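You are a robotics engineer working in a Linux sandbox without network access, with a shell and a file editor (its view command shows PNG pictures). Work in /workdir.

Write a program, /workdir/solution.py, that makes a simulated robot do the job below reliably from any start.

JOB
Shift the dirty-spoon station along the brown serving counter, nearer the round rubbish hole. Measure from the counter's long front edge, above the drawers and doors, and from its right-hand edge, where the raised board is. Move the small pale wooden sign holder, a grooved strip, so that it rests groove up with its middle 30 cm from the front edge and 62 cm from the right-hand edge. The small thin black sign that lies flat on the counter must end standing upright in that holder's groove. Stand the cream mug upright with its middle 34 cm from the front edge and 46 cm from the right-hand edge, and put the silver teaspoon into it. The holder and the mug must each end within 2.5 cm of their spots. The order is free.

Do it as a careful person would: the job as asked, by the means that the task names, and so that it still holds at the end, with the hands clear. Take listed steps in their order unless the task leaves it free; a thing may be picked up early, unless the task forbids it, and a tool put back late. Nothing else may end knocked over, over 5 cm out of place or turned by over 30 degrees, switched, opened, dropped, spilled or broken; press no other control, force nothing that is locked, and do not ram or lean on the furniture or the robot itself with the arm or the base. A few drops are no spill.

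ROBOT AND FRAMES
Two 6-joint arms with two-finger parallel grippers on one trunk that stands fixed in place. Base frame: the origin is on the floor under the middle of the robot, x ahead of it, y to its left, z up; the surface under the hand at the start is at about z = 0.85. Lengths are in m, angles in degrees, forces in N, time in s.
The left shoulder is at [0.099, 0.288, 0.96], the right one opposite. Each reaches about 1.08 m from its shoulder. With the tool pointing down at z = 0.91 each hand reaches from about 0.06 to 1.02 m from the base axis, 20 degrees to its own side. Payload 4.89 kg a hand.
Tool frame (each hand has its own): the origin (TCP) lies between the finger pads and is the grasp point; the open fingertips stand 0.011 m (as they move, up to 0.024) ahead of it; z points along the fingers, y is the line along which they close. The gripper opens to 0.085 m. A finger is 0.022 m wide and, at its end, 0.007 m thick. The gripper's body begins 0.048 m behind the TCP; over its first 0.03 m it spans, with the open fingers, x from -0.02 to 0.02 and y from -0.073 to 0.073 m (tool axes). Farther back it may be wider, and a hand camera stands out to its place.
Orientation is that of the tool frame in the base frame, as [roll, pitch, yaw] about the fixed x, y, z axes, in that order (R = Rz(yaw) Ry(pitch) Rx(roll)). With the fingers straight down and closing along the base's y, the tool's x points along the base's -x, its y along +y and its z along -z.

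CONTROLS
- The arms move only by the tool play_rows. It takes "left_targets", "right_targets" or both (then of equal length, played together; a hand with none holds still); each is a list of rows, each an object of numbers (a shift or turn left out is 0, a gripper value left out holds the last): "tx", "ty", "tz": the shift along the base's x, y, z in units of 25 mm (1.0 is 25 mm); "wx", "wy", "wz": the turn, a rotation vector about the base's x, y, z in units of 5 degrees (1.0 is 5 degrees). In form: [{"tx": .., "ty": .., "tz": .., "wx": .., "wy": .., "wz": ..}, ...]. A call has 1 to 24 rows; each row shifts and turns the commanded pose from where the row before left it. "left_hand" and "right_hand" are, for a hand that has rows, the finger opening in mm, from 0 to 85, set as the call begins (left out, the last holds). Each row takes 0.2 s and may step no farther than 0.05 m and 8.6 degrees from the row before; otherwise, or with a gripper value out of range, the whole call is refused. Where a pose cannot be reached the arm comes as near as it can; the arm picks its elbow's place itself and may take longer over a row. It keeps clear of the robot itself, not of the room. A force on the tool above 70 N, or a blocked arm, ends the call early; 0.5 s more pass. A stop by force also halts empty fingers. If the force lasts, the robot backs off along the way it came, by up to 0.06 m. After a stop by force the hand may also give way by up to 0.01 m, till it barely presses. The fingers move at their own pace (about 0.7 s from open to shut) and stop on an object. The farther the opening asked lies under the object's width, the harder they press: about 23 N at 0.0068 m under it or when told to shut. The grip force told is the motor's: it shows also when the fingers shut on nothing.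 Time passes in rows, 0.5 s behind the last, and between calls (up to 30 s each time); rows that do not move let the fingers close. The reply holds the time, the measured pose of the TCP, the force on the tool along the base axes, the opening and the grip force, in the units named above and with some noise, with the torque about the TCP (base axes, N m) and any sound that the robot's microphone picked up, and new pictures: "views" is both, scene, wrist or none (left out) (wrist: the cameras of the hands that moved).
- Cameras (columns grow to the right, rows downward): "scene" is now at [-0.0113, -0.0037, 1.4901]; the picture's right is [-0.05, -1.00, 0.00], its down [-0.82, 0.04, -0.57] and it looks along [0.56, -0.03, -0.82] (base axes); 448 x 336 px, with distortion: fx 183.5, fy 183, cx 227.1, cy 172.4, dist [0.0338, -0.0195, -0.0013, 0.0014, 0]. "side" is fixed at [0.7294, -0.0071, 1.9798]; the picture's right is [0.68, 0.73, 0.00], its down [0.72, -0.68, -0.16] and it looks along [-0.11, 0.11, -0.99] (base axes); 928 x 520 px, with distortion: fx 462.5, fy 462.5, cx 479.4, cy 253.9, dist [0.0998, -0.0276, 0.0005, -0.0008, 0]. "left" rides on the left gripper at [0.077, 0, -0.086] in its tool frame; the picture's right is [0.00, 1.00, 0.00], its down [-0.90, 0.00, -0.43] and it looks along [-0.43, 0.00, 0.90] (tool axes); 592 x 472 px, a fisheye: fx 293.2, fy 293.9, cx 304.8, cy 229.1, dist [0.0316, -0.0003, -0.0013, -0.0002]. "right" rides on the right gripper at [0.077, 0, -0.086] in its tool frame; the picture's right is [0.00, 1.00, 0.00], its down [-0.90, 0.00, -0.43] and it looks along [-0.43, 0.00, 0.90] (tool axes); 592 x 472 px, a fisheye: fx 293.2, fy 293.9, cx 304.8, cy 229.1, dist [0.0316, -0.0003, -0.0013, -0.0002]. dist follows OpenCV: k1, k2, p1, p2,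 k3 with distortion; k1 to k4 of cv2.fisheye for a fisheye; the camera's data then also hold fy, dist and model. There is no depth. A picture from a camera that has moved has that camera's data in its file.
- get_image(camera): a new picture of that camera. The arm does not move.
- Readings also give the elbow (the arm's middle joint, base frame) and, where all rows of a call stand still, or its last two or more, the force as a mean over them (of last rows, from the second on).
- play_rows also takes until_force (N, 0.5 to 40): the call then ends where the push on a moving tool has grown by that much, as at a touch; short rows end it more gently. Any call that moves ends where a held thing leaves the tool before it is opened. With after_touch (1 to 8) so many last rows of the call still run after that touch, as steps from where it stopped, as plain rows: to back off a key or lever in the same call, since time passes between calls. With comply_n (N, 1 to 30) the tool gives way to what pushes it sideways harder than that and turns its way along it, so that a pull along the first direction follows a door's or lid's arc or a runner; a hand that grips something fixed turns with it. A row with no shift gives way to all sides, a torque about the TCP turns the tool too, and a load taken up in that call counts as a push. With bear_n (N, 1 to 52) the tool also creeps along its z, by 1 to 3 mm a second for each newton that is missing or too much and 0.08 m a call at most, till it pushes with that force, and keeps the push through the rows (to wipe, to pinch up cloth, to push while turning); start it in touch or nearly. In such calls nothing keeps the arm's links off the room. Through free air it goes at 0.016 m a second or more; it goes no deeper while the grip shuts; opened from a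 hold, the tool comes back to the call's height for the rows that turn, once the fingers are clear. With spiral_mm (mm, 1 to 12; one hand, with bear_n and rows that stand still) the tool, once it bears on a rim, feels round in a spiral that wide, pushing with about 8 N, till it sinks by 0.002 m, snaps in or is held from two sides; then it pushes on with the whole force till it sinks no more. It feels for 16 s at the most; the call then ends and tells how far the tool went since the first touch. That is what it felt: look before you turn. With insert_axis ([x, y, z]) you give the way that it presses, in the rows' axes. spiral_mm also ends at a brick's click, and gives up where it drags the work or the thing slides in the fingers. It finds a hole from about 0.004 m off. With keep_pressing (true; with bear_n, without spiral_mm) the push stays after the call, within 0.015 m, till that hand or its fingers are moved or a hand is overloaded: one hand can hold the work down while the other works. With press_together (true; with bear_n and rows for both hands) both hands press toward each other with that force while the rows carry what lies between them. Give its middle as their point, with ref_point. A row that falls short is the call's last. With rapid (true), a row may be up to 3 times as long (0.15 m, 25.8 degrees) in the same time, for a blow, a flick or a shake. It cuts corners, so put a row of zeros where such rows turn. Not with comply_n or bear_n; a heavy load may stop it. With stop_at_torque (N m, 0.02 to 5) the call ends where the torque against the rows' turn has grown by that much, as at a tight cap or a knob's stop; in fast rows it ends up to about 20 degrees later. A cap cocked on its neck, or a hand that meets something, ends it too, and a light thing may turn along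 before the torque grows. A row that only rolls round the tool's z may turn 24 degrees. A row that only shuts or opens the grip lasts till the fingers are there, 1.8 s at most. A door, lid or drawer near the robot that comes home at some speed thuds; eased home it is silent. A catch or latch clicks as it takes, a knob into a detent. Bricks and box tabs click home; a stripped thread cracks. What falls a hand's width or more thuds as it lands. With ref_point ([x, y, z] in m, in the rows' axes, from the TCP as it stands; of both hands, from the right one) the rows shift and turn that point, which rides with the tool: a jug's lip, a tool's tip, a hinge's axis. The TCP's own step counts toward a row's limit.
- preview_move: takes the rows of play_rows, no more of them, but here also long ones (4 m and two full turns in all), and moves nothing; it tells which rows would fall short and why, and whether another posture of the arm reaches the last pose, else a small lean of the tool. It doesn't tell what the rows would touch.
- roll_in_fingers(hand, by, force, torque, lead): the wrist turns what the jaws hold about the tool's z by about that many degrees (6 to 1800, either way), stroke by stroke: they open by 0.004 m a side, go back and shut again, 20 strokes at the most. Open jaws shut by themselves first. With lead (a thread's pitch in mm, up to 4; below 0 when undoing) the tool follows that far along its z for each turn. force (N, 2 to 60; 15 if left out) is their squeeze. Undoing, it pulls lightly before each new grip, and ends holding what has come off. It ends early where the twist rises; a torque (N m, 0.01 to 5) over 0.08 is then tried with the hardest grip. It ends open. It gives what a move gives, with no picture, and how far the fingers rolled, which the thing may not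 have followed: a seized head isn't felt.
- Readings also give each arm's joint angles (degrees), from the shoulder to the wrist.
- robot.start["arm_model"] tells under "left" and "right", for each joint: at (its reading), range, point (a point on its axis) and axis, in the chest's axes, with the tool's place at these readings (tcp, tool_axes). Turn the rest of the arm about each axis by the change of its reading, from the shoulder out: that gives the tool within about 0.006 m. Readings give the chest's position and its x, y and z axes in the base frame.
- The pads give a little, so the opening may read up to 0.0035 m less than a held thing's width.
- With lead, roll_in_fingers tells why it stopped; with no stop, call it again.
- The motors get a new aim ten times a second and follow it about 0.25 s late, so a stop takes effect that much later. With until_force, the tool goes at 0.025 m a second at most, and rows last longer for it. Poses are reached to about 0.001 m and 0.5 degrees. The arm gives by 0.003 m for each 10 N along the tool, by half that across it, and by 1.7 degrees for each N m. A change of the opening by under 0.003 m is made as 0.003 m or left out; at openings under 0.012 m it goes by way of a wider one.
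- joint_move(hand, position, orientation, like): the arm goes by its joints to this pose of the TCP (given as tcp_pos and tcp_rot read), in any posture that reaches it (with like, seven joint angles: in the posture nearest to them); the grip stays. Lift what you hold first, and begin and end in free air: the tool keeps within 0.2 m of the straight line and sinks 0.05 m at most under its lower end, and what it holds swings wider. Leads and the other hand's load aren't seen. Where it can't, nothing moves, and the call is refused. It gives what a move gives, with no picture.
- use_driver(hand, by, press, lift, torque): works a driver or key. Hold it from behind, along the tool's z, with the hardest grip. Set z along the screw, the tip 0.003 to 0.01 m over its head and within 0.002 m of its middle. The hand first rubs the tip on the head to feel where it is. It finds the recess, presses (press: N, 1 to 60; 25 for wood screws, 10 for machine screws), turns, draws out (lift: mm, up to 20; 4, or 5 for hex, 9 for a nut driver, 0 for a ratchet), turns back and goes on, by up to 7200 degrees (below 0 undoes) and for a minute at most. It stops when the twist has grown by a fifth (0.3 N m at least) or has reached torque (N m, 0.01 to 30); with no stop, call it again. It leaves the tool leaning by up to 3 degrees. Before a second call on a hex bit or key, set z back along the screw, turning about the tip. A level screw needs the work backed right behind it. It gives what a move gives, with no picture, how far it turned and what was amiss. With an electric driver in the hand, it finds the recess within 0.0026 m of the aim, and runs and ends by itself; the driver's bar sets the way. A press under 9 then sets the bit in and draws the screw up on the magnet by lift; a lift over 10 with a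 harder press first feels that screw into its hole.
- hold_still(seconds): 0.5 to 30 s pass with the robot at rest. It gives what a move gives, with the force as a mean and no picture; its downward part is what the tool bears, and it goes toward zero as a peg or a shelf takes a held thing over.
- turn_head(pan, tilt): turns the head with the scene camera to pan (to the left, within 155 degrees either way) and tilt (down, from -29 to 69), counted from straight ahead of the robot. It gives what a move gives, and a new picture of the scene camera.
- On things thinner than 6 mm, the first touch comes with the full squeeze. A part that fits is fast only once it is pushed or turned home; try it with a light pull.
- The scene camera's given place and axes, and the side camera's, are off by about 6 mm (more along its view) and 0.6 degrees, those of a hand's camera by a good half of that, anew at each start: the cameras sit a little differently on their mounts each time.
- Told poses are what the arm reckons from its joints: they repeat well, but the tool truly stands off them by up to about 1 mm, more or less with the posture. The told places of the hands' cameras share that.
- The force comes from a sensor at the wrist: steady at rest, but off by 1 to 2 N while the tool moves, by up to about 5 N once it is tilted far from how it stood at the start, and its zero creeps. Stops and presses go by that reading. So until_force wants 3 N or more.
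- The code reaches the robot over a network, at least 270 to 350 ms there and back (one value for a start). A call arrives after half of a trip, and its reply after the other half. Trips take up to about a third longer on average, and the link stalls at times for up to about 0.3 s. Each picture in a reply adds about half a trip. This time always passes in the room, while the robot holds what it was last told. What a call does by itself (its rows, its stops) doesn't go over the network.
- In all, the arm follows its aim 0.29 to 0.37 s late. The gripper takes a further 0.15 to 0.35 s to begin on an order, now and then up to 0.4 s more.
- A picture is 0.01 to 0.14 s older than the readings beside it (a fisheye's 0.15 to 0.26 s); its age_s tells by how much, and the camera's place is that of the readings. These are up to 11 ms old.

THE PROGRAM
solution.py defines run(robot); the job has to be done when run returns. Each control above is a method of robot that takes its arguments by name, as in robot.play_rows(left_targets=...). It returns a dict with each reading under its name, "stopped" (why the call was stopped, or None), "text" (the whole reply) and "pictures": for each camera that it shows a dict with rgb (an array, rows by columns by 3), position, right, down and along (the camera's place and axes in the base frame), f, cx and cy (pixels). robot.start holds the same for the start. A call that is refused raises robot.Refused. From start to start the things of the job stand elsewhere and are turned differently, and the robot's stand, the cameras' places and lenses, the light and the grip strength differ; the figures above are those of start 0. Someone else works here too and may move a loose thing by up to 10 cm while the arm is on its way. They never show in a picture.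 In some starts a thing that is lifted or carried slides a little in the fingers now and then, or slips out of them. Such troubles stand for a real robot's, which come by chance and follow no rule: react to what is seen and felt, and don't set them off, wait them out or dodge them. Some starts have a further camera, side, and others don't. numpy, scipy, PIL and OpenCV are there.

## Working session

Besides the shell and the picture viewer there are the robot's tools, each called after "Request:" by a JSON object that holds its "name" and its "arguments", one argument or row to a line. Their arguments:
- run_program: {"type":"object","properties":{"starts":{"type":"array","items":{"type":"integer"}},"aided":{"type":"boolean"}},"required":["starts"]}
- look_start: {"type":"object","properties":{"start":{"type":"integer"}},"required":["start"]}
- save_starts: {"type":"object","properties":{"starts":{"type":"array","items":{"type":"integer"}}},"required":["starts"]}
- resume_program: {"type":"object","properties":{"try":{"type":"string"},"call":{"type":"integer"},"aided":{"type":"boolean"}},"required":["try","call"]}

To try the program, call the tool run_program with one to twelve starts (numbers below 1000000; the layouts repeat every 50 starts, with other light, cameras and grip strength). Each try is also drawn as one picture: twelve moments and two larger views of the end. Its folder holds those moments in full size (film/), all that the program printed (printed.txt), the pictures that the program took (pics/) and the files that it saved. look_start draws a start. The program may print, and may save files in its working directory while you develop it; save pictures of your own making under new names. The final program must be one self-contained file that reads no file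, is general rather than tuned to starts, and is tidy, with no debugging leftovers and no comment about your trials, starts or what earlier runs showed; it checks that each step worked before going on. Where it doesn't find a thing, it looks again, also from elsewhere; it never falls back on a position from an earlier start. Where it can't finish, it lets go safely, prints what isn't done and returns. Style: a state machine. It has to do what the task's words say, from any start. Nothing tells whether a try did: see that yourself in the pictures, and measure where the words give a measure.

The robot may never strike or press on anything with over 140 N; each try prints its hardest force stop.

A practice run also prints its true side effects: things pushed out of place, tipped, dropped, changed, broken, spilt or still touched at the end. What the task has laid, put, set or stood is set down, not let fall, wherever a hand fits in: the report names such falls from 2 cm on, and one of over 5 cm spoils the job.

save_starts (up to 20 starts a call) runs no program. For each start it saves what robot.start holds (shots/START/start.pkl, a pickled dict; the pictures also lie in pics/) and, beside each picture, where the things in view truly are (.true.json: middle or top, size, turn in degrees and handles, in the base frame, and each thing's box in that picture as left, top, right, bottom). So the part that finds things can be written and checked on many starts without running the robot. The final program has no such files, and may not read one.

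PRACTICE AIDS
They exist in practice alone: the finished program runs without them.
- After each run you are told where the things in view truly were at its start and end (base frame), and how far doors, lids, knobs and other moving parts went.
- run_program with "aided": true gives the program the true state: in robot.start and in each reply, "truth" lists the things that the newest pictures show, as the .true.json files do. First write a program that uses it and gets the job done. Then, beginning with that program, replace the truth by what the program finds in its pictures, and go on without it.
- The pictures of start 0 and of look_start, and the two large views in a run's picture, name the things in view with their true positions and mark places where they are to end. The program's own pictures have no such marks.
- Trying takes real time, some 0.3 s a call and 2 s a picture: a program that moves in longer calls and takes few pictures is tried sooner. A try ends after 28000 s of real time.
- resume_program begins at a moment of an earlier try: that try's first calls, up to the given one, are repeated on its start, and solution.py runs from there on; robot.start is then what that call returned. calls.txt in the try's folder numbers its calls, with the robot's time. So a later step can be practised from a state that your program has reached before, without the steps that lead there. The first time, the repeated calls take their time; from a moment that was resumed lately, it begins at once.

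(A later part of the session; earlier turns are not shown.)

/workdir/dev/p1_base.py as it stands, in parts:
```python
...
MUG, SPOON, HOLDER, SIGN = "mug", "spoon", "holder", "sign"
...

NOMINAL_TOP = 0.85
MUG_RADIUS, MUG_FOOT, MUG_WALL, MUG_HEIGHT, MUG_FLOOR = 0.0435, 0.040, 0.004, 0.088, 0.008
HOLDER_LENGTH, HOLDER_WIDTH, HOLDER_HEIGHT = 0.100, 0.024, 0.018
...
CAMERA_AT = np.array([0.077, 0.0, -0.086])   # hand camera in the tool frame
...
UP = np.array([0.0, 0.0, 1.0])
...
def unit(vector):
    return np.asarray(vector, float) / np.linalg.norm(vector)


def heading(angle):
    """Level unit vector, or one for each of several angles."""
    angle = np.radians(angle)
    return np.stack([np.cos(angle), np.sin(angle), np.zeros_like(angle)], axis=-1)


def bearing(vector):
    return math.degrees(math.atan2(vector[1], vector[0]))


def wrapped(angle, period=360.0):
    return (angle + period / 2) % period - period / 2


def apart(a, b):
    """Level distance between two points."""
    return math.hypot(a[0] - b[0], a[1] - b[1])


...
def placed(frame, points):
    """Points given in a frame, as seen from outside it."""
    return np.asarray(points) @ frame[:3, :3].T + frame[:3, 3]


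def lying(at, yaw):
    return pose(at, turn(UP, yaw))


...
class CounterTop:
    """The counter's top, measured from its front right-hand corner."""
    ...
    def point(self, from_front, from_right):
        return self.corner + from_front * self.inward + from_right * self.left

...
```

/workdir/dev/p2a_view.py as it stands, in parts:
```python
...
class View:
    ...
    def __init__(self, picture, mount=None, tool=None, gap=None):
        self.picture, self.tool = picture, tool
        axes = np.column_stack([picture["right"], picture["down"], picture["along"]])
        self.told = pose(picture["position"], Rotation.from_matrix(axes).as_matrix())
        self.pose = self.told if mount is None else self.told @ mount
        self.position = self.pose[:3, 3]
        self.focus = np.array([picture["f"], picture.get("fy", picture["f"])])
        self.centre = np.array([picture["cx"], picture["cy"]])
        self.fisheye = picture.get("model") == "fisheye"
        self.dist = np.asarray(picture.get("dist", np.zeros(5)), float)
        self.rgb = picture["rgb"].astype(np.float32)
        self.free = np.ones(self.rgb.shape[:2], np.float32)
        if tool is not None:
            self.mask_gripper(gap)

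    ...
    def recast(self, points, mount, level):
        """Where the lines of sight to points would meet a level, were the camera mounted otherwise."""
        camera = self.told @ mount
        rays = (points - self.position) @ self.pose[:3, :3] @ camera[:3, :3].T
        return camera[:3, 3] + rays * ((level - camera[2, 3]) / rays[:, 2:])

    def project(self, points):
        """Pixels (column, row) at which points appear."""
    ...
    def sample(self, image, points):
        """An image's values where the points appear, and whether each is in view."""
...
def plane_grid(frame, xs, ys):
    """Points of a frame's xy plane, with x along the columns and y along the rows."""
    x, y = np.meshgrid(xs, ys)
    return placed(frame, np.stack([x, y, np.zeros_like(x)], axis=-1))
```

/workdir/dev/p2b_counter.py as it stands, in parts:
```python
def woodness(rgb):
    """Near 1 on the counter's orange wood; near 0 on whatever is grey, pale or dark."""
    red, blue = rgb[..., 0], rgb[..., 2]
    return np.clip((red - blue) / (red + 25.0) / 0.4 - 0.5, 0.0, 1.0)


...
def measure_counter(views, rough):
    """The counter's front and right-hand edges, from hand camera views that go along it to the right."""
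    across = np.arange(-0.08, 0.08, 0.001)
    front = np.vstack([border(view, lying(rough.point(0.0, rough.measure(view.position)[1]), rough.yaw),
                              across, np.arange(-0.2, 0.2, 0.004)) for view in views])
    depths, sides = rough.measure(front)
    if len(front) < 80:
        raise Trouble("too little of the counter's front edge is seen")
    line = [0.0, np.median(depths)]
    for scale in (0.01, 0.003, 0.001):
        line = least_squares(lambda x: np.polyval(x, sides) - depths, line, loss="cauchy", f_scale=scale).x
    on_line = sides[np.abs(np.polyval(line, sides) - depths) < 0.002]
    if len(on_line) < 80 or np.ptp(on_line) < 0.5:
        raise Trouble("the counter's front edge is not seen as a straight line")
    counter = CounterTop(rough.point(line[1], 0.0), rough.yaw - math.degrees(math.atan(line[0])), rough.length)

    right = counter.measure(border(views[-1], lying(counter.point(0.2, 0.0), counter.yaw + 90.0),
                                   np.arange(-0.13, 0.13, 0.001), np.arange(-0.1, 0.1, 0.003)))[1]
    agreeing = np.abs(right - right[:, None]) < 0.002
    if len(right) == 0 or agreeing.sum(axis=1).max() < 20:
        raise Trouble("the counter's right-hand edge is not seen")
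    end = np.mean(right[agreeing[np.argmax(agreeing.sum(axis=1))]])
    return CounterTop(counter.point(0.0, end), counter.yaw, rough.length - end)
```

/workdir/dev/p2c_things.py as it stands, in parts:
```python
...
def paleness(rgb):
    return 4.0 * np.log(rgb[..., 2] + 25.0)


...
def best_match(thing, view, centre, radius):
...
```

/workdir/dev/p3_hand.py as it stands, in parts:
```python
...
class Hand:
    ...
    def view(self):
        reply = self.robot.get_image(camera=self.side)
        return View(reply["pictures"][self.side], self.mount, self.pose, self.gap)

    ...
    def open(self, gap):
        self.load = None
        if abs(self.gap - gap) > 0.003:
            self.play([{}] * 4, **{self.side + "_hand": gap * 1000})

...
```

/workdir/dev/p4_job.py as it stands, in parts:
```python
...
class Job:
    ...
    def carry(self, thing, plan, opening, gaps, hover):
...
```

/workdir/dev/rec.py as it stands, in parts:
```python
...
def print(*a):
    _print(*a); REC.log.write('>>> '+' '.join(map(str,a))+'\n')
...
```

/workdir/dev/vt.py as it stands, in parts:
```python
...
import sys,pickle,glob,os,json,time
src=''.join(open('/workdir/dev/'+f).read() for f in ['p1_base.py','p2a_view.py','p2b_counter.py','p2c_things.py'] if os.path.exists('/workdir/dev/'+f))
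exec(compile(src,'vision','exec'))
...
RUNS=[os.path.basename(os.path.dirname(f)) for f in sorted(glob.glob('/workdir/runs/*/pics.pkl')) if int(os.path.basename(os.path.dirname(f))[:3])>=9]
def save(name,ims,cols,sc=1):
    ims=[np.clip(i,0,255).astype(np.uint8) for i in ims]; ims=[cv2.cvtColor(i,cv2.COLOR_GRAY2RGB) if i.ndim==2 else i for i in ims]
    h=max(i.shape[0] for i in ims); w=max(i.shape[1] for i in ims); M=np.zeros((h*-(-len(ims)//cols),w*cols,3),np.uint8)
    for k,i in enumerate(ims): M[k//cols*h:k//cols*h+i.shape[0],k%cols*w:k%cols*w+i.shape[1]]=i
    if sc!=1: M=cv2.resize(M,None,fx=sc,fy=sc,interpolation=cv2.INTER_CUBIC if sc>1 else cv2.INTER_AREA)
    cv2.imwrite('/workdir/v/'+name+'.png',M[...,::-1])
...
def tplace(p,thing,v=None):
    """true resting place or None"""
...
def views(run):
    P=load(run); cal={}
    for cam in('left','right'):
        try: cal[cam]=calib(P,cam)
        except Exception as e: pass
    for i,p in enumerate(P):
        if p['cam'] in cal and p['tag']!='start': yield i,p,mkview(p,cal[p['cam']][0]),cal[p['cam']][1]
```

View /workdir/v/d.png

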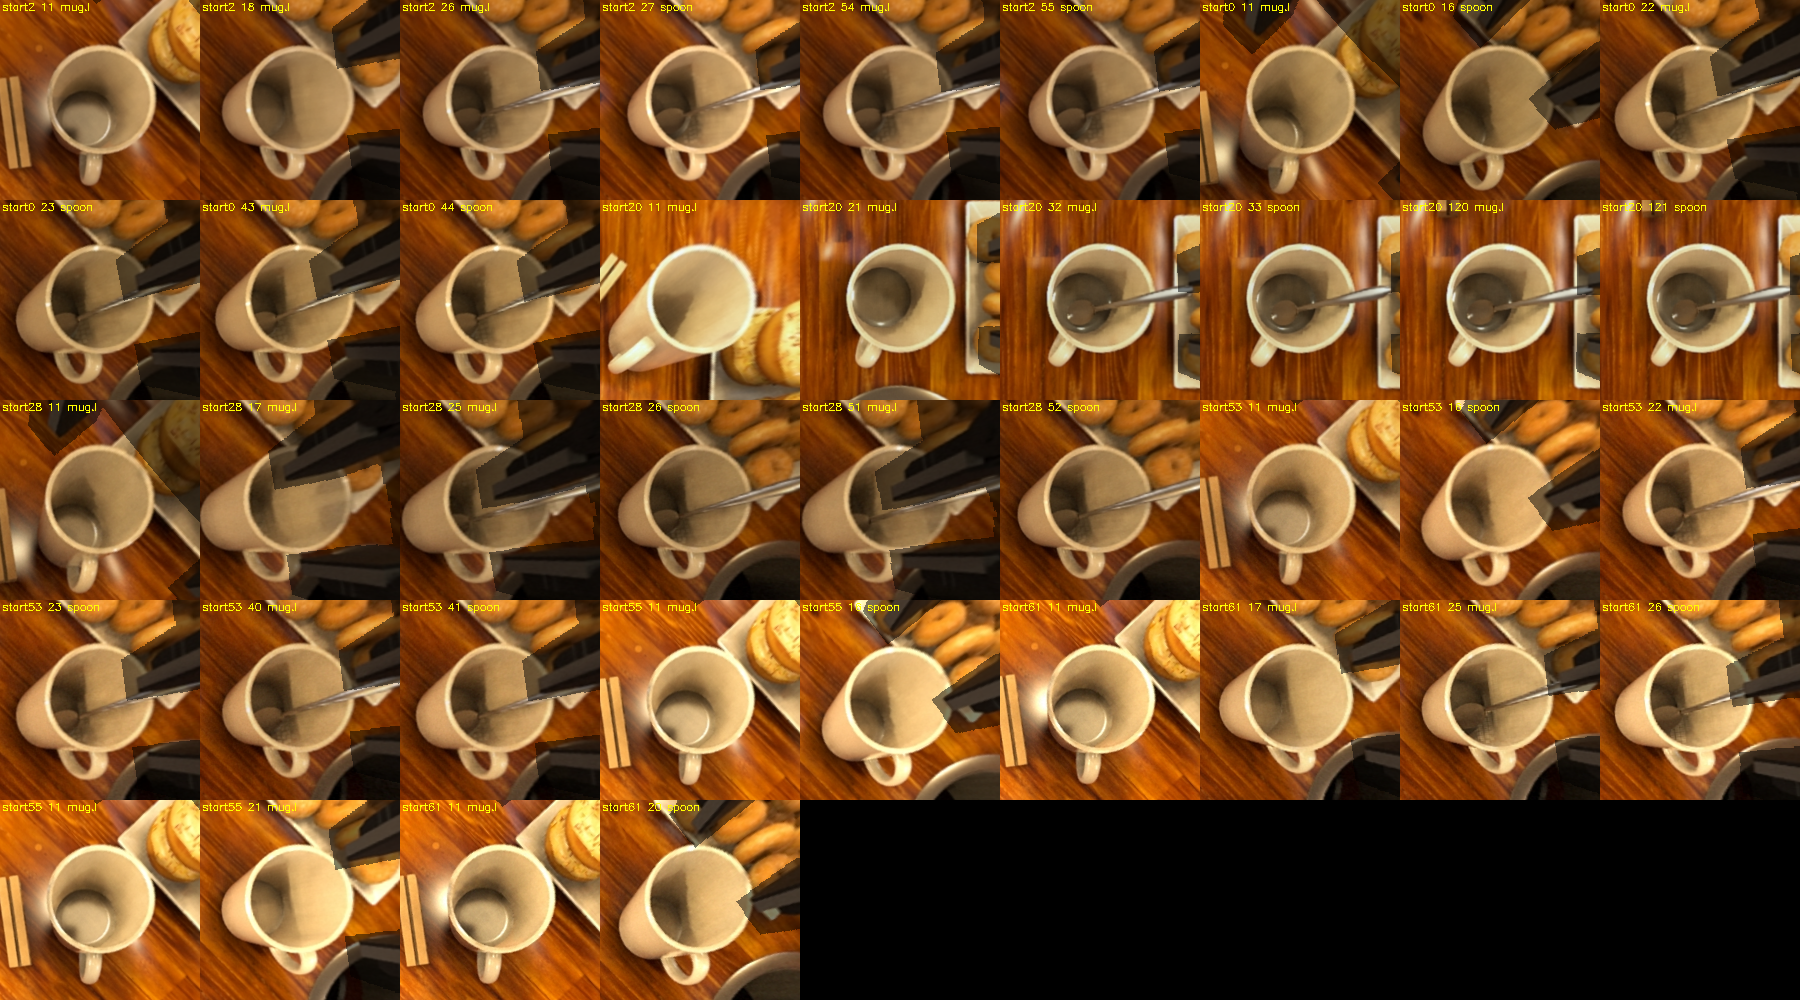

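```bash
cd /workdir/dev; grep -n -A12 "def look_at" p4_job.py; python3 - <<'E'
from vt import *
for run in ['010_start53','010_start28','010_start20']:
  for i,p,v,top in views(run):
    if 'check_spoon' in p['tag'] or 'check_mug' in p['tag'] or 'check_holder' in p['tag']:
        pl=tplace(p,MUG if 'holder' not in p['tag'] else HOLDER,v); T=p['tool']
        if pl is None: continue
        d=placed(np.linalg.inv(T),pl.at+(MUG_HEIGHT*UP if 'holder' not in p['tag'] else 0))-CAMERA_AT
        print(run,i,p['tag'],'lean',round(math.degrees(math.acos(-T[2,2]))),'dir',(d/np.linalg.norm(d)).round(2),round(np.linalg.norm(d),3),p['gap'],v.project(pl.at+MUG_HEIGHT*UP).round())
E
```

```text
292:    def look_at(self, point, distance, back=None, swing=0.0, lean=0.0):
293-        """A view of a point from a hand's camera, as nearly in the way asked as reach allows."""
294-        hands = sorted(self.hands, key=lambda hand: hand is not self.hand)
295-        for hand, extra, wanted in product(hands, (0.0, 12.0, 24.0, 36.0), (back, None)):
296-            side = hand.home_bearing(point) + swing if wanted is None else wanted
297-            goal = tool_pose(point, side, min(lean + extra, 45.0), CAMERA_AT + distance * SIGHT)
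298-            goal = hand.raised(goal, self.counter.top + self.AIR)
299-            if hand.reaches(goal):
300-                self.use(hand)
301-                hand.travel(goal, self.counter.top + self.AIR)
302-                return hand.view()
303-        raise Trouble("no hand's camera can be brought over the place to look at")
304-
010_start53 11 check_mug.locate.look_at lean 0 dir [-0.35  0.07  0.93] 0.192 0.0852 [328. 202.]
010_start53 14 check_mug.locate.look_at lean 12 dir [-0.39  0.04  0.92] 0.202 0.0356 [318. 214.]
010_start53 15 check_spoon.look_at lean 12 dir [-0.43  0.1   0.9 ] 0.215 0.0356 [336. 228.]
010_start53 16 check_spoon.look_at lean 12 dir [-0.44 -0.06  0.89] 0.215 0.0356 [287. 231.]
010_start53 22 check_mug.locate.look_at lean 12 dir [-0.37  0.08  0.93] 0.2 0.026 [330. 208.]
010_start53 23 check_spoon.look_at lean 12 dir [-0.43  0.11  0.9 ] 0.214 0.026 [338. 228.]
010_start53 24 check_holder.locate.look_at lean 0 dir [-0.14  0.    0.99] 0.27 0.026 [307. 157.]
010_start53 27 check_holder.locate.look_at lean 0 dir [-0.14  0.    0.99] 0.269 0.0484 [308. 157.]
010_start53 40 check_mug.locate.look_at lean 12 dir [-0.37  0.08  0.92] 0.2 0.024 [328. 209.]
010_start53 41 check_spoon.look_at lean 12 dir [-0.43  0.11  0.9 ] 0.215 0.024 [337. 227.]
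010_start53 42 check_holder.locate.look_at lean 0 dir [-0.15 -0.    0.99] 0.27 0.024 [306. 160.]
010_start28 11 check_mug.locate.look_at lean 0 dir [-0.55  0.09  0.83] 0.214 0.0852 [331. 265.]
010_start28 13 check_mug.locate.look_at lean 0 dir [-0.34 -0.27  0.9 ] 0.199 0.036 [228. 204.]
010_start28 14 check_mug.locate.look_at lean 0 dir [-0.34  0.08  0.94] 0.191 0.036 [327. 199.]
010_start28 17 check_mug.locate.look_at lean 12 dir [-0.54  0.07  0.84] 0.236 0.036 [325. 265.]
010_start28 18 check_spoon.look_at lean 24 dir [-0.22  0.08  0.97] 0.192 0.036 [329. 166.]
010_start28 19 check_spoon.look_at lean 24 dir [-0.25  0.02  0.97] 0.194 0.036 [311. 172.]
010_start28 25 check_mug.locate.look_at lean 12 dir [-0.53  0.1   0.84] 0.233 0.026 [334. 261.]
010_start28 26 check_spoon.look_at lean 24 dir [-0.22  0.08  0.97] 0.192 0.026 [330. 166.]
010_start28 27 check_holder.locate.look_at lean 0 dir [-0.21  0.01  0.98] 0.274 0.026 [310. 188.]
010_start28 30 check_holder.locate.look_at lean 0 dir [-0.37  0.04  0.93] 0.288 0.048 [320. 251.]
010_start28 51 check_mug.locate.look_at lean 12 dir [-0.53  0.1   0.84] 0.233 0.024 [333. 261.]
010_start28 52 check_spoon.look_at lean 24 dir [-0.22  0.08  0.97] 0.191 0.024 [327. 165.]
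010_start28 53 check_holder.locate.look_at lean 0 dir [-0.37  0.04  0.93] 0.289 0.024 [320. 254.]
010_start20 11 check_mug.locate.look_at lean 24 dir [-0.41  0.01  0.91] 0.211 0.0852 [308. 229.]
010_start20 17 check_mug.locate.look_at lean 0 dir [-0.07 -0.21  0.98] 0.184 0.036 [245. 116.]
010_start20 18 check_mug.locate.look_at lean 0 dir [-0.25  0.05  0.97] 0.185 0.036 [323. 167.]
010_start20 21 check_mug.locate.look_at lean 0 dir [-0.24 -0.02  0.97] 0.185 0.036 [299. 178.]
010_start20 24 check_mug.locate.look_at lean 0 dir [-0.21  0.03  0.98] 0.183 0.036 [315. 167.]
010_start20 25 check_spoon.look_at lean 0 dir [-0.17  0.07  0.98] 0.181 0.036 [325. 158.]
010_start20 26 check_spoon.look_at lean 0 dir [-0.2   0.04  0.98] 0.182 0.036 [315. 166.]
010_start20 32 check_mug.locate.look_at lean 0 dir [-0.24  0.06  0.97] 0.185 0.0256 [322. 177.]
010_start20 33 check_spoon.look_at lean 0 dir [-0.18  0.06  0.98] 0.181 0.0256 [324. 160.]
010_start20 34 check_holder.locate.look_at lean 24 dir [-0.2   0.01  0.98] 0.281 0.0256 [308. 233.]
010_start20 37 check_holder.locate.look_at lean 0 dir [-0.37 -0.03  0.93] 0.288 0.048 [294. 251.]
010_start20 120 check_mug.locate.look_at lean 0 dir [-0.24  0.06  0.97] 0.186 0.024 [322. 178.]
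010_start20 121 check_spoon.look_at lean 1 dir [-0.18  0.07  0.98] 0.182 0.024 [324. 160.]
010_start20 122 check_holder.locate.look_at lean 0 dir [-0.14 -0.01  0.99] 0.27 0.024 [303. 168.]
```

```bash
cd /workdir/dev; python3 - <<'E'
import re
s=open('p2b_counter.py').read()
s=s.replace('''def woodness(rgb):
    """Near 1 on the counter's orange wood; near 0 on whatever is grey, pale or dark."""
    red, blue = rgb[..., 0], rgb[..., 2]
    return np.clip((red - blue) / (red + 25.0) / 0.4 - 0.5, 0.0, 1.0)
''','''# --------------------------------------------------------------- the counter

def orangeness(rgb):
    """About 0.8 on the counter's wood, 0.45 on cream and 0 on grey."""
    return (rgb[..., 0] - rgb[..., 2]) / (rgb[..., 0] + 25.0)


def woodness(rgb):
    return np.clip(orangeness(rgb) / 0.4 - 0.5, 0.0, 1.0)
''')
s=s.replace('''    counter = CounterTop(rough.point(line[1], 0.0), rough.yaw - math.degrees(math.atan(line[0])), rough.length)
''','''    yaw = rough.yaw - math.degrees(math.atan(line[0]))
    counter = CounterTop(rough.point(line[1] - EDGE_ROUNDING, 0.0), yaw, rough.length)
''')
open('p2b_counter.py','w').write(s)
s=open('p1_base.py').read()
s=s.replace('NOMINAL_TOP = 0.85\n','NOMINAL_TOP, EDGE_ROUNDING = 0.85, 0.002\n')
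open('p1_base.py','w').write(s)
E
cat >> p2c_things.py <<'E'


def handle_bearing(view, mug_at):
    """The side on which a pale loop stands out from the mug."""
    cue, bearings = paleness(view.rgb), np.arange(0.0, 360.0, 3.0)
    loop = np.array([(0.052, 0.074), (0.058, 0.073), (0.062, 0.068), (0.065, 0.061), (0.066, 0.052)])
    points = mug_at + loop[:, :1] * heading(bearings)[:, None] + loop[:, 1:] * UP
    sideways = heading(bearings + 90.0)[:, None]
    (left, on_left, on_right, right), seen = zip(*(view.sample(cue, points + aside * sideways)
                                                   for aside in (-0.012, -0.003, 0.003, 0.012)))
    contrast = np.minimum(on_left - left, 2.0) + np.minimum(on_right - right, 2.0) - np.abs(on_left - on_right)
    return bearings[np.argmax(np.sum(contrast * np.all(seen, axis=0), axis=1))]


def spoon_score(view, mug):
    shade = np.log(cv2.GaussianBlur(view.rgb, (0, 0), 0.5).sum(axis=-1) + 30.0)
    best, lean = 0.0, None
    for side, skew in product(np.arange(0.0, 360.0, 3.0), (-24.0, -12.0, 0.0, 12.0, 24.0)):
        along = unit(0.55 * heading(side + skew) + UP)
        rest = mug.at + (MUG_RADIUS - MUG_WALL - 0.002) * heading(side) + MUG_HEIGHT * UP
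        shaft = rest - np.linspace(0.006, 0.046, 11)[:, None] * along
        across = unit(np.cross(along, rest - view.position))
        profile, seen = view.sample(shade, shaft[:, None] + np.linspace(-0.006, 0.006, 13)[:, None] * across)
        flanks, core = profile[:, [0, -1]], profile[:, 4:-4]
        ridge = np.maximum(core.max(axis=1) - flanks.max(axis=1), flanks.min(axis=1) - core.min(axis=1))
        at_mouth = shaft + (view.position - shaft) * (rest[2] - shaft[:, 2:]) / (view.position[2] - shaft[:, 2:])
        inside = seen.all(axis=1) & (np.linalg.norm((at_mouth - mug.at)[:, :2], axis=1) < MUG_RADIUS - MUG_WALL - 0.002)
        score = np.median(ridge * inside)
        if score > best:
            best, lean = score, side
    return best, lean
E
cat > t13.py <<'E'
from vt import *
E=[];S={True:[],False:[]}
for run in RUNS:
    for i,p,v,top in views(run):
        if not any(k in p['tag'] for k in('check_spoon','check_mug','move_mug.carry.approach','check_sign')) and p['tag']!='put_spoon': continue
        pl=tplace(p,MUG,v)
        if pl is None: continue
        s,q=best_match(MUG,v,np.array([*pl.at[:2],top]),0.03)
        if s<0.5: continue
        e=wrapped(handle_bearing(v,q.at)-pl.yaw); E.append(round(e))
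        if abs(e)>10: print('handle',run,i,p['tag'],round(e))
        if 'check_spoon' in p['tag'] or 'check_mug' in p['tag']:
            sp=p['truth']['teaspoon']; inside=apart(sp['centre'],pl.at)<0.045
            t0=time.time(); sc,ln=spoon_score(v,q)
            S[inside].append((round(float(sc),2),round(wrapped(ln-bearing(np.array(sp['centre'])-q.at))) if inside else None))
print(E); print(time.time()-t0); print(S[True]); print([a for a,b in S[False]])
E
python3 t13.py
```

```text
handle 009_start2 14 check_mug.locate.look_at 143
handle 009_start2 32 check_sign.look_at 40
handle 009_start2 42 check_sign.look_at 136
handle 009_start2 57 check_sign.look_at 136
handle 009_start2 60 check_sign.look_at 136
handle 009_start2 62 check_sign.look_at 40
handle 009_start2 64 check_sign.look_at 136
handle 009_start2 66 check_sign.look_at 136
handle 009_start2 68 check_sign.look_at 136
handle 010_start0 28 check_sign.look_at 137
handle 010_start0 32 check_sign.look_at 137
handle 010_start0 46 check_sign.look_at 137
handle 010_start20 38 check_sign.look_at 130
handle 010_start20 57 check_sign.look_at 34
handle 010_start20 76 check_sign.look_at 130
handle 010_start20 95 check_sign.look_at -83
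handle 010_start20 114 check_sign.look_at 34
handle 010_start20 123 check_sign.look_at 130
handle 010_start28 17 check_mug.locate.look_at -86
handle 010_start28 25 check_mug.locate.look_at -77
handle 010_start28 31 check_sign.look_at 133
handle 010_start28 51 check_mug.locate.look_at -86
handle 010_start28 54 check_sign.look_at 37
handle 010_start53 28 check_sign.look_at 132
handle 010_start53 43 check_sign.look_at 132
handle 010_start55 88 check_sign.look_at 129
handle 010_start55 104 check_sign.look_at 129
handle 010_start61 15 move_mug.carry.approach.confirm -164
handle 010_start61 109 check_sign.look_at 25
handle 011_start55 15 move_mug.carry.approach.confirm -174
handle 011_start55 42 check_sign.look_at 124
handle 011_start55 56 check_sign.look_at 124
[0, 0, 143, -1, -4, -2, -2, 1, 1, -2, -2, 40, 136, -2, -2, 136, 136, 40, 136, 136, 136, 0, -3, -1, -1, 2, -1, -1, -1, 137, 137, -1, -1, 137, -3, 3, 0, 0, -3, 0, 0, -2, 1, -2, 1, -2, 1, 130, 34, 130, -83, 34, -2, 1, 130, 0, -4, 2, -1, -4, -86, -2, 1, 1, -77, -2, 133, -86, -2, 37, 0, 0, 0, 0, 0, 0, 0, 0, 132, 0, 0, 132, 0, -3, 0, 0, 0, 0, 0, 0, 0, 0, 0, 0, 0, 0, 0, 0, 0, 0, 0, 129, 0, 0, 0, 129, 0, -5, 1, -2, -164, 1, -2, -2, 1, 1, 1, -5, -5, -5, -5, 25, -5, -5, -5, 0, -3, 0, -3, -174, 1, 1, 1, 1, 1, 1, 1, 1, 1, 124, 1, 1, 124, 0, -3, 1, 1, -2, 1, -2, -2, -5, -2, -2, 4]
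0.11160922050476074
[(0.39, -161), (0.45, -156), (0.46, -162), (0.52, -155), (0.25, 8), (0.2, -1), (0.22, -3), (0.21, 5), (0.33, 5), (0.27, 4), (0.26, 10), (0.29, 11), (0.24, -91), (0.23, -138), (0.23, -84), (0.24, 9), (0.41, -154), (0.19, 5), (0.38, -153), (0.18, 5), (0.38, 8), (0.37, 10), (0.42, -162), (0.19, 3), (0.42, -162), (0.2, 3), (0.45, -151), (0.19, 3), (0.45, -154), (0.22, 7)]
[0.14, 0.02, 0.19, 0.22, 0.18, 0.21, 0.11, 0.1, 0.09, 0.15, 0.02, 0.04, 0.05, 0.08, 0.09, 0.07, 0.1, 0.23, 0.11, 0.17, 0.15, 0.07, 0.2, 0.16, 0.19, 0.08, 0.14, 0.12, 0.23, 0.12, 0.14, 0.08, 0.16, 0.07, 0.13, 0.07, 0.16, 0.06, 0.15, 0.07, 0.13, 0.07, 0.14, 0.09, 0.16, 0.22, 0.09, 0.17, 0.16, 0.07, 0.07, 0.16, 0.09, 0.15, 0.12, 0.08, 0.08, 0.28, 0.07, 0.16, 0.2, 0.08, 0.19, 0.15, 0.2, 0.12, 0.14]
```

```bash
cd /workdir/dev; python3 - <<'E'
s=open('p2c_things.py').read()
s=s[:s.index('def handle_bearing')]
s+='''def off_axis(view, mug_at, points):
    """How far from the mug's axis the lines of sight to points pass the level of its rim."""
    crossing = view.recast(points.reshape(-1, 3), view.mount, mug_at[2] + MUG_HEIGHT)
    return np.linalg.norm((crossing - mug_at)[:, :2], axis=1).reshape(points.shape[:-1])


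def handle_bearing(view, mug_at):
    """The side on which a pale loop stands out from the mug."""
    cue, bearings = paleness(view.rgb), np.arange(0.0, 360.0, 3.0)
    loop = np.array([(0.052, 0.074), (0.058, 0.073), (0.062, 0.068), (0.065, 0.061), (0.066, 0.052)])
    points = mug_at + loop[:, :1] * heading(bearings)[:, None] + loop[:, 1:] * UP
    sideways = np.cross(np.gradient(points, axis=1), points - view.position)
    sideways /= np.linalg.norm(sideways, axis=-1, keepdims=True)
    (left, on_left, on_right, right), seen = zip(*(view.sample(cue, points + aside * sideways)
                                                   for aside in (-0.011, -0.002, 0.002, 0.011)))
    contrast = np.clip(np.minimum(on_left, on_right) - np.maximum(left, right), -0.5, 1.5)
    seen = np.all(seen, axis=0) & (off_axis(view, mug_at, points) > MUG_RADIUS + 0.002)
    score = np.sum(contrast * seen, axis=1)
    return bearings[np.argmax(np.convolve(np.tile(score, 3), np.ones(3), "same")[len(score):-len(score)])]


def spoon_score(view, mug):
    shade = np.log(cv2.GaussianBlur(view.rgb, (0, 0), 0.5).sum(axis=-1) + 30.0)
    stops = np.r_[np.linspace(-0.036, -0.007, 10), np.linspace(0.008, 0.03, 10)]
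    best, lean = 0.0, None
    for side, skew in product(np.arange(0.0, 360.0, 2.0), np.arange(-24.0, 25.0, 8.0)):
        along = unit(0.55 * heading(side + skew) + UP)
        rest = mug.at + (MUG_RADIUS - MUG_WALL - 0.002) * heading(side) + MUG_HEIGHT * UP
        shaft = rest + stops[:, None] * along
        across = unit(np.cross(along, rest - view.position))
        profile, seen = view.sample(shade, shaft[:, None] + np.linspace(-0.006, 0.006, 13)[:, None] * across)
        sharp = np.abs(profile[:, 4:] + profile[:, :-4] - 2 * profile[:, 2:-2]) * seen.all(axis=1)[:, None]
        sharp[:10] *= (off_axis(view, mug.at, shaft[:10]) < MUG_RADIUS - MUG_WALL - 0.002)[:, None]
        bend = (profile[:, 4:] + profile[:, :-4] - 2 * profile[:, 2:-2]) * (sharp > 0)
        a, b = (np.abs(np.median(part, axis=0)).max() for part in (bend[:10], bend[10:]))
        score = min(a, b)
        if score > best:
            best, lean = score, side
    return best, lean
'''
open('p2c_things.py','w').write(s)
s=open('p2a_view.py').read()
s=s.replace('''        self.picture, self.tool = picture, tool
''','''        self.tool, self.mount = tool, np.eye(4) if mount is None else mount
''').replace("self.pose = self.told if mount is None else self.told @ mount","self.pose = self.told @ self.mount")
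open('p2a_view.py','w').write(s)
E
python3 t13.py
```

```text
handle 009_start2 12 move_mug.carry.approach.confirm -150
handle 009_start2 14 check_mug.locate.look_at -76
handle 010_start20 24 check_mug.locate.look_at -98
handle 010_start20 120 check_mug.locate.look_at -95
handle 010_start28 12 move_mug.carry.approach.confirm 86
handle 010_start53 12 move_mug.carry.approach.confirm -150
handle 010_start55 12 move_mug.carry.approach.confirm -150
handle 010_start61 12 move_mug.carry.approach.confirm 94
handle 010_start61 13 check_mug.locate.look_at 175
handle 011_start55 12 move_mug.carry.approach.confirm -60
handle 011_start55 15 move_mug.carry.approach.confirm -174
handle 011_start61 12 move_mug.carry.approach.confirm -150
[0, -150, -76, -1, -4, -2, -2, -2, -2, -2, -2, -5, -5, -2, -2, -5, -5, -5, -5, -8, -5, 0, -3, -1, -1, -1, -1, -1, -1, -7, -7, -1, -1, -7, 0, 0, 0, 0, 0, 0, 0, -98, -2, -2, 1, -2, -2, -5, -2, -2, -2, -2, -95, -2, -2, 0, 86, -1, -1, -4, -5, -2, -2, -2, -5, -2, 1, -5, -2, 1, 0, -150, -3, -3, 0, 0, 0, -3, 0, 0, -3, 0, 0, -150, 0, -3, 0, -3, 0, -3, 0, -3, 0, -3, 0, -3, 0, -3, 0, -3, 0, -3, 0, -3, 0, -3, 0, 94, 175, -2, 1, -2, -2, -2, -2, -2, -2, -2, -5, -5, -5, -2, -2, -2, -5, 0, -60, 0, 0, -174, -2, -2, -2, -2, -2, -2, -2, -2, -2, -5, -2, -2, -5, 0, -150, -2, -2, -2, -2, -2, -2, -5, -2, -2, -5]
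0.20911502838134766
[(0.94, -164), (0.85, -119), (0.84, -165), (0.81, -114), (1.07, 170), (1.14, 178), (1.09, 173), (1.14, 172), (0.43, -128), (0.29, 13), (0.43, -131), (0.3, 6), (0.49, 158), (1.12, -129), (0.51, 161), (1.18, -127), (0.87, -158), (0.95, -128), (0.82, -165), (0.95, -130), (1.13, -130), (1.21, -143), (0.8, -167), (1.06, -169), (0.86, -163), (1.05, -169), (0.98, -159), (1.09, -128), (1.04, -159), (1.08, 178)]
[0.13, 0.59, 0.61, 0.78, 0.62, 0.64, 0.49, 1.03, 1.03, 1.05, 0.32, 0.06, 0.11, 0.07, 0.07, 0.1, 0.13, 0.51, 0.14, 0.16, 0.37, 0.95, 1.09, 0.11, 0.71, 0.87, 0.94, 0.12, 0.74, 1.02, 0.94, 0.91, 0.97, 0.94, 0.94, 0.98, 1.0, 0.91, 0.95, 0.93, 0.98, 0.89, 0.98, 0.97, 0.94, 0.65, 0.94, 1.05, 0.11, 0.09, 0.13, 0.81, 1.03, 1.19, 0.11, 0.07, 0.12, 0.68, 0.96, 0.95, 0.6, 0.9, 1.0, 0.14, 0.74, 1.06, 1.07]
```

```bash
cd /workdir/dev; python3 - <<'E'
s=open('p2c_things.py').read()
s=s[:s.index('def off_axis')]
s+='''def handle_bearing(view, mug_at):
    """The side on which a pale loop stands out from the mug."""
    cue, bearings = paleness(view.rgb), np.arange(0.0, 360.0, 3.0)
    loop = np.array([(0.052, 0.074), (0.058, 0.073), (0.062, 0.068), (0.065, 0.061), (0.066, 0.052)])
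    points = mug_at + loop[:, :1] * heading(bearings)[:, None] + loop[:, 1:] * UP
    (left, on_left, on_right, right), seen = zip(*(view.sample(cue, points + aside * heading(bearings + 90.0)[:, None])
                                                   for aside in (-0.012, -0.002, 0.002, 0.012)))
    contrast = np.clip(np.minimum(on_left, on_right) - np.maximum(left, right), -0.5, 1.5)
    past_rim = view.recast(points, view.mount, mug_at[2] + MUG_HEIGHT) - mug_at
    seen = np.all(seen, axis=0) & (np.hypot(past_rim[..., 0], past_rim[..., 1]) > MUG_RADIUS + 0.002)
    score = np.sum(contrast * seen, axis=1)
    return bearings[np.argmax(score + np.roll(score, 1) + np.roll(score, -1))]


def spoon_score(view, mug):
    shade = np.log(cv2.GaussianBlur(view.rgb, (0, 0), 0.5).sum(axis=-1) + 30.0)
    along, across = np.r_[np.linspace(-0.032, -0.008, 12), np.linspace(0.005, 0.02, 8)], np.linspace(-0.006, 0.006, 13)
    best, lean = 0.0, None
    for side, skew in product(np.arange(0.0, 360.0, 2.0), np.arange(-30.0, 31.0, 6.0)):
        on_rim = lying(mug.at + MUG_RADIUS * heading(side) + MUG_HEIGHT * UP, side + skew)
        strip, seen = view.sample(shade, plane_grid(on_rim, along, across))
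        bend = (strip[4:] + strip[:-4] - 2 * strip[2:-2]) * seen[3:-3].all(axis=0)
        score = min(np.abs(np.median(part, axis=1)).max() for part in (bend[:, along < 0], bend[:, along > 0]))
        if score > best:
            best, lean = score, side
    return best, lean
'''
open('p2c_things.py','w').write(s)
s=open('p2a_view.py').read()
s=s.replace("/ rays[:, 2:])","/ rays[..., 2:])")
open('p2a_view.py','w').write(s)
E
python3 t13.py
```

```text
handle 009_start2 12 move_mug.carry.approach.confirm -153
handle 009_start2 14 check_mug.locate.look_at 149
handle 009_start2 57 check_sign.look_at -167
handle 009_start2 62 check_sign.look_at -167
handle 009_start2 64 check_sign.look_at -167
handle 009_start2 66 check_sign.look_at -167
handle 010_start0 28 check_sign.look_at -163
handle 010_start0 32 check_sign.look_at -163
handle 010_start0 46 check_sign.look_at -163
handle 010_start20 38 check_sign.look_at 178
handle 010_start20 57 check_sign.look_at -173
handle 010_start20 95 check_sign.look_at -176
handle 010_start20 114 check_sign.look_at -176
handle 010_start20 123 check_sign.look_at -176
handle 010_start28 12 move_mug.carry.approach.confirm -115
handle 010_start28 17 check_mug.locate.look_at -86
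handle 010_start28 25 check_mug.locate.look_at -83
handle 010_start28 51 check_mug.locate.look_at -83
handle 010_start53 12 move_mug.carry.approach.confirm -150
handle 010_start55 12 move_mug.carry.approach.confirm -153
handle 010_start55 104 check_sign.look_at -171
handle 010_start61 12 move_mug.carry.approach.confirm -122
handle 010_start61 15 move_mug.carry.approach.confirm -164
handle 010_start61 31 check_sign.look_at -179
handle 010_start61 71 check_sign.look_at -179
handle 010_start61 90 check_sign.look_at -179
handle 010_start61 109 check_sign.look_at -179
handle 010_start61 128 check_sign.look_at -179
handle 010_start61 166 check_sign.look_at -179
handle 011_start55 12 move_mug.carry.approach.confirm -123
handle 011_start55 15 move_mug.carry.approach.confirm -174
handle 011_start55 42 check_sign.look_at -176
handle 011_start55 56 check_sign.look_at -176
handle 011_start61 12 move_mug.carry.approach.confirm -150
handle 011_start61 32 check_sign.look_at -170
handle 011_start61 44 check_sign.look_at -170
[0, -153, 149, -1, -1, -2, -2, -2, -2, -2, -2, -2, -2, -2, -2, -167, -2, -167, -167, -167, -2, 0, 0, -1, -1, -1, -1, -1, -1, -163, -163, -1, -1, -163, 0, 0, 0, 0, 0, 0, 0, -2, -2, 1, -2, -2, -2, 178, -173, 1, -176, -176, -2, -2, -176, 0, -115, -1, -1, -1, -86, -2, -2, -2, -83, -2, -2, -83, -2, -2, 0, -150, 0, 0, 0, 0, 0, 0, 0, 0, 0, 0, 0, -153, 0, 0, 0, 0, 0, 0, 0, 0, 0, 0, 0, 0, 0, 0, 0, 0, 0, 0, 0, 0, 0, -171, 0, -122, -2, -2, -164, -2, -2, -2, -2, -2, -2, -179, -5, -179, -179, -179, -179, -5, -179, 0, -123, 0, 0, -174, -2, -2, -2, -2, -2, -2, 1, -2, -2, -176, -2, -2, -176, 0, -150, -2, -2, -2, -2, -2, -2, -170, -2, -2, -170]
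0.346524715423584
[(0.5, 8), (0.49, 5), (0.52, 5), (0.43, 4), (0.59, 6), (0.29, -112), (0.54, 5), (0.29, -2), (0.46, 16), (0.4, 25), (0.45, 17), (0.41, 24), (0.6, 8), (0.71, 13), (0.28, 7), (0.74, 15), (0.41, 8), (0.21, -100), (0.4, 7), (0.28, -100), (0.2, -88), (0.18, -99), (0.67, 7), (0.19, -95), (0.56, 3), (0.18, -97), (0.4, 9), (0.14, -118), (0.55, 5), (0.15, -4)]
[0.5, 0.08, 0.13, 0.17, 0.17, 0.2, 0.38, 0.11, 0.1, 0.21, 0.19, 0.16, 0.22, 0.11, 0.22, 0.2, 0.3, 0.42, 0.21, 0.3, 0.11, 0.16, 0.29, 0.41, 0.21, 0.13, 0.22, 0.41, 0.15, 0.13, 0.19, 0.14, 0.21, 0.14, 0.12, 0.13, 0.19, 0.14, 0.19, 0.11, 0.18, 0.12, 0.15, 0.12, 0.17, 0.16, 0.12, 0.19, 0.41, 0.32, 0.2, 0.14, 0.12, 0.21, 0.35, 0.4, 0.24, 0.18, 0.12, 0.19, 0.16, 0.12, 0.21, 0.39, 0.15, 0.13, 0.2]
```

```bash
cd /workdir/dev; cat > t14.py <<'E'
from vt import *
ims=[]
for run,idx in [('009_start2',[18,27]),('010_start20',[21,33]),('010_start28',[18,26]),('010_start61',[11,26])]:
    for i,p,v,top in views(run):
        if i not in idx: continue
        pl=tplace(p,MUG,v); s,q=best_match(MUG,v,np.array([*pl.at[:2],top]),0.03)
        g=np.arange(-.075,.075,.0005)
        rgb,ok=v.sample(v.rgb,plane_grid(lying(q.at+MUG_HEIGHT*UP,0),g,g[::-1]))
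        sh=np.log(rgb.sum(-1)+30)
        hp=np.abs(cv2.GaussianBlur(sh,(0,0),1.0)-cv2.medianBlur(np.uint8(sh*35),21)/35.0)
        ims+= [rgb,hp*600,(orangeness(rgb))*350]
save('d',ims,6)
E
python3 t14.py
```

```text
(no output)
```

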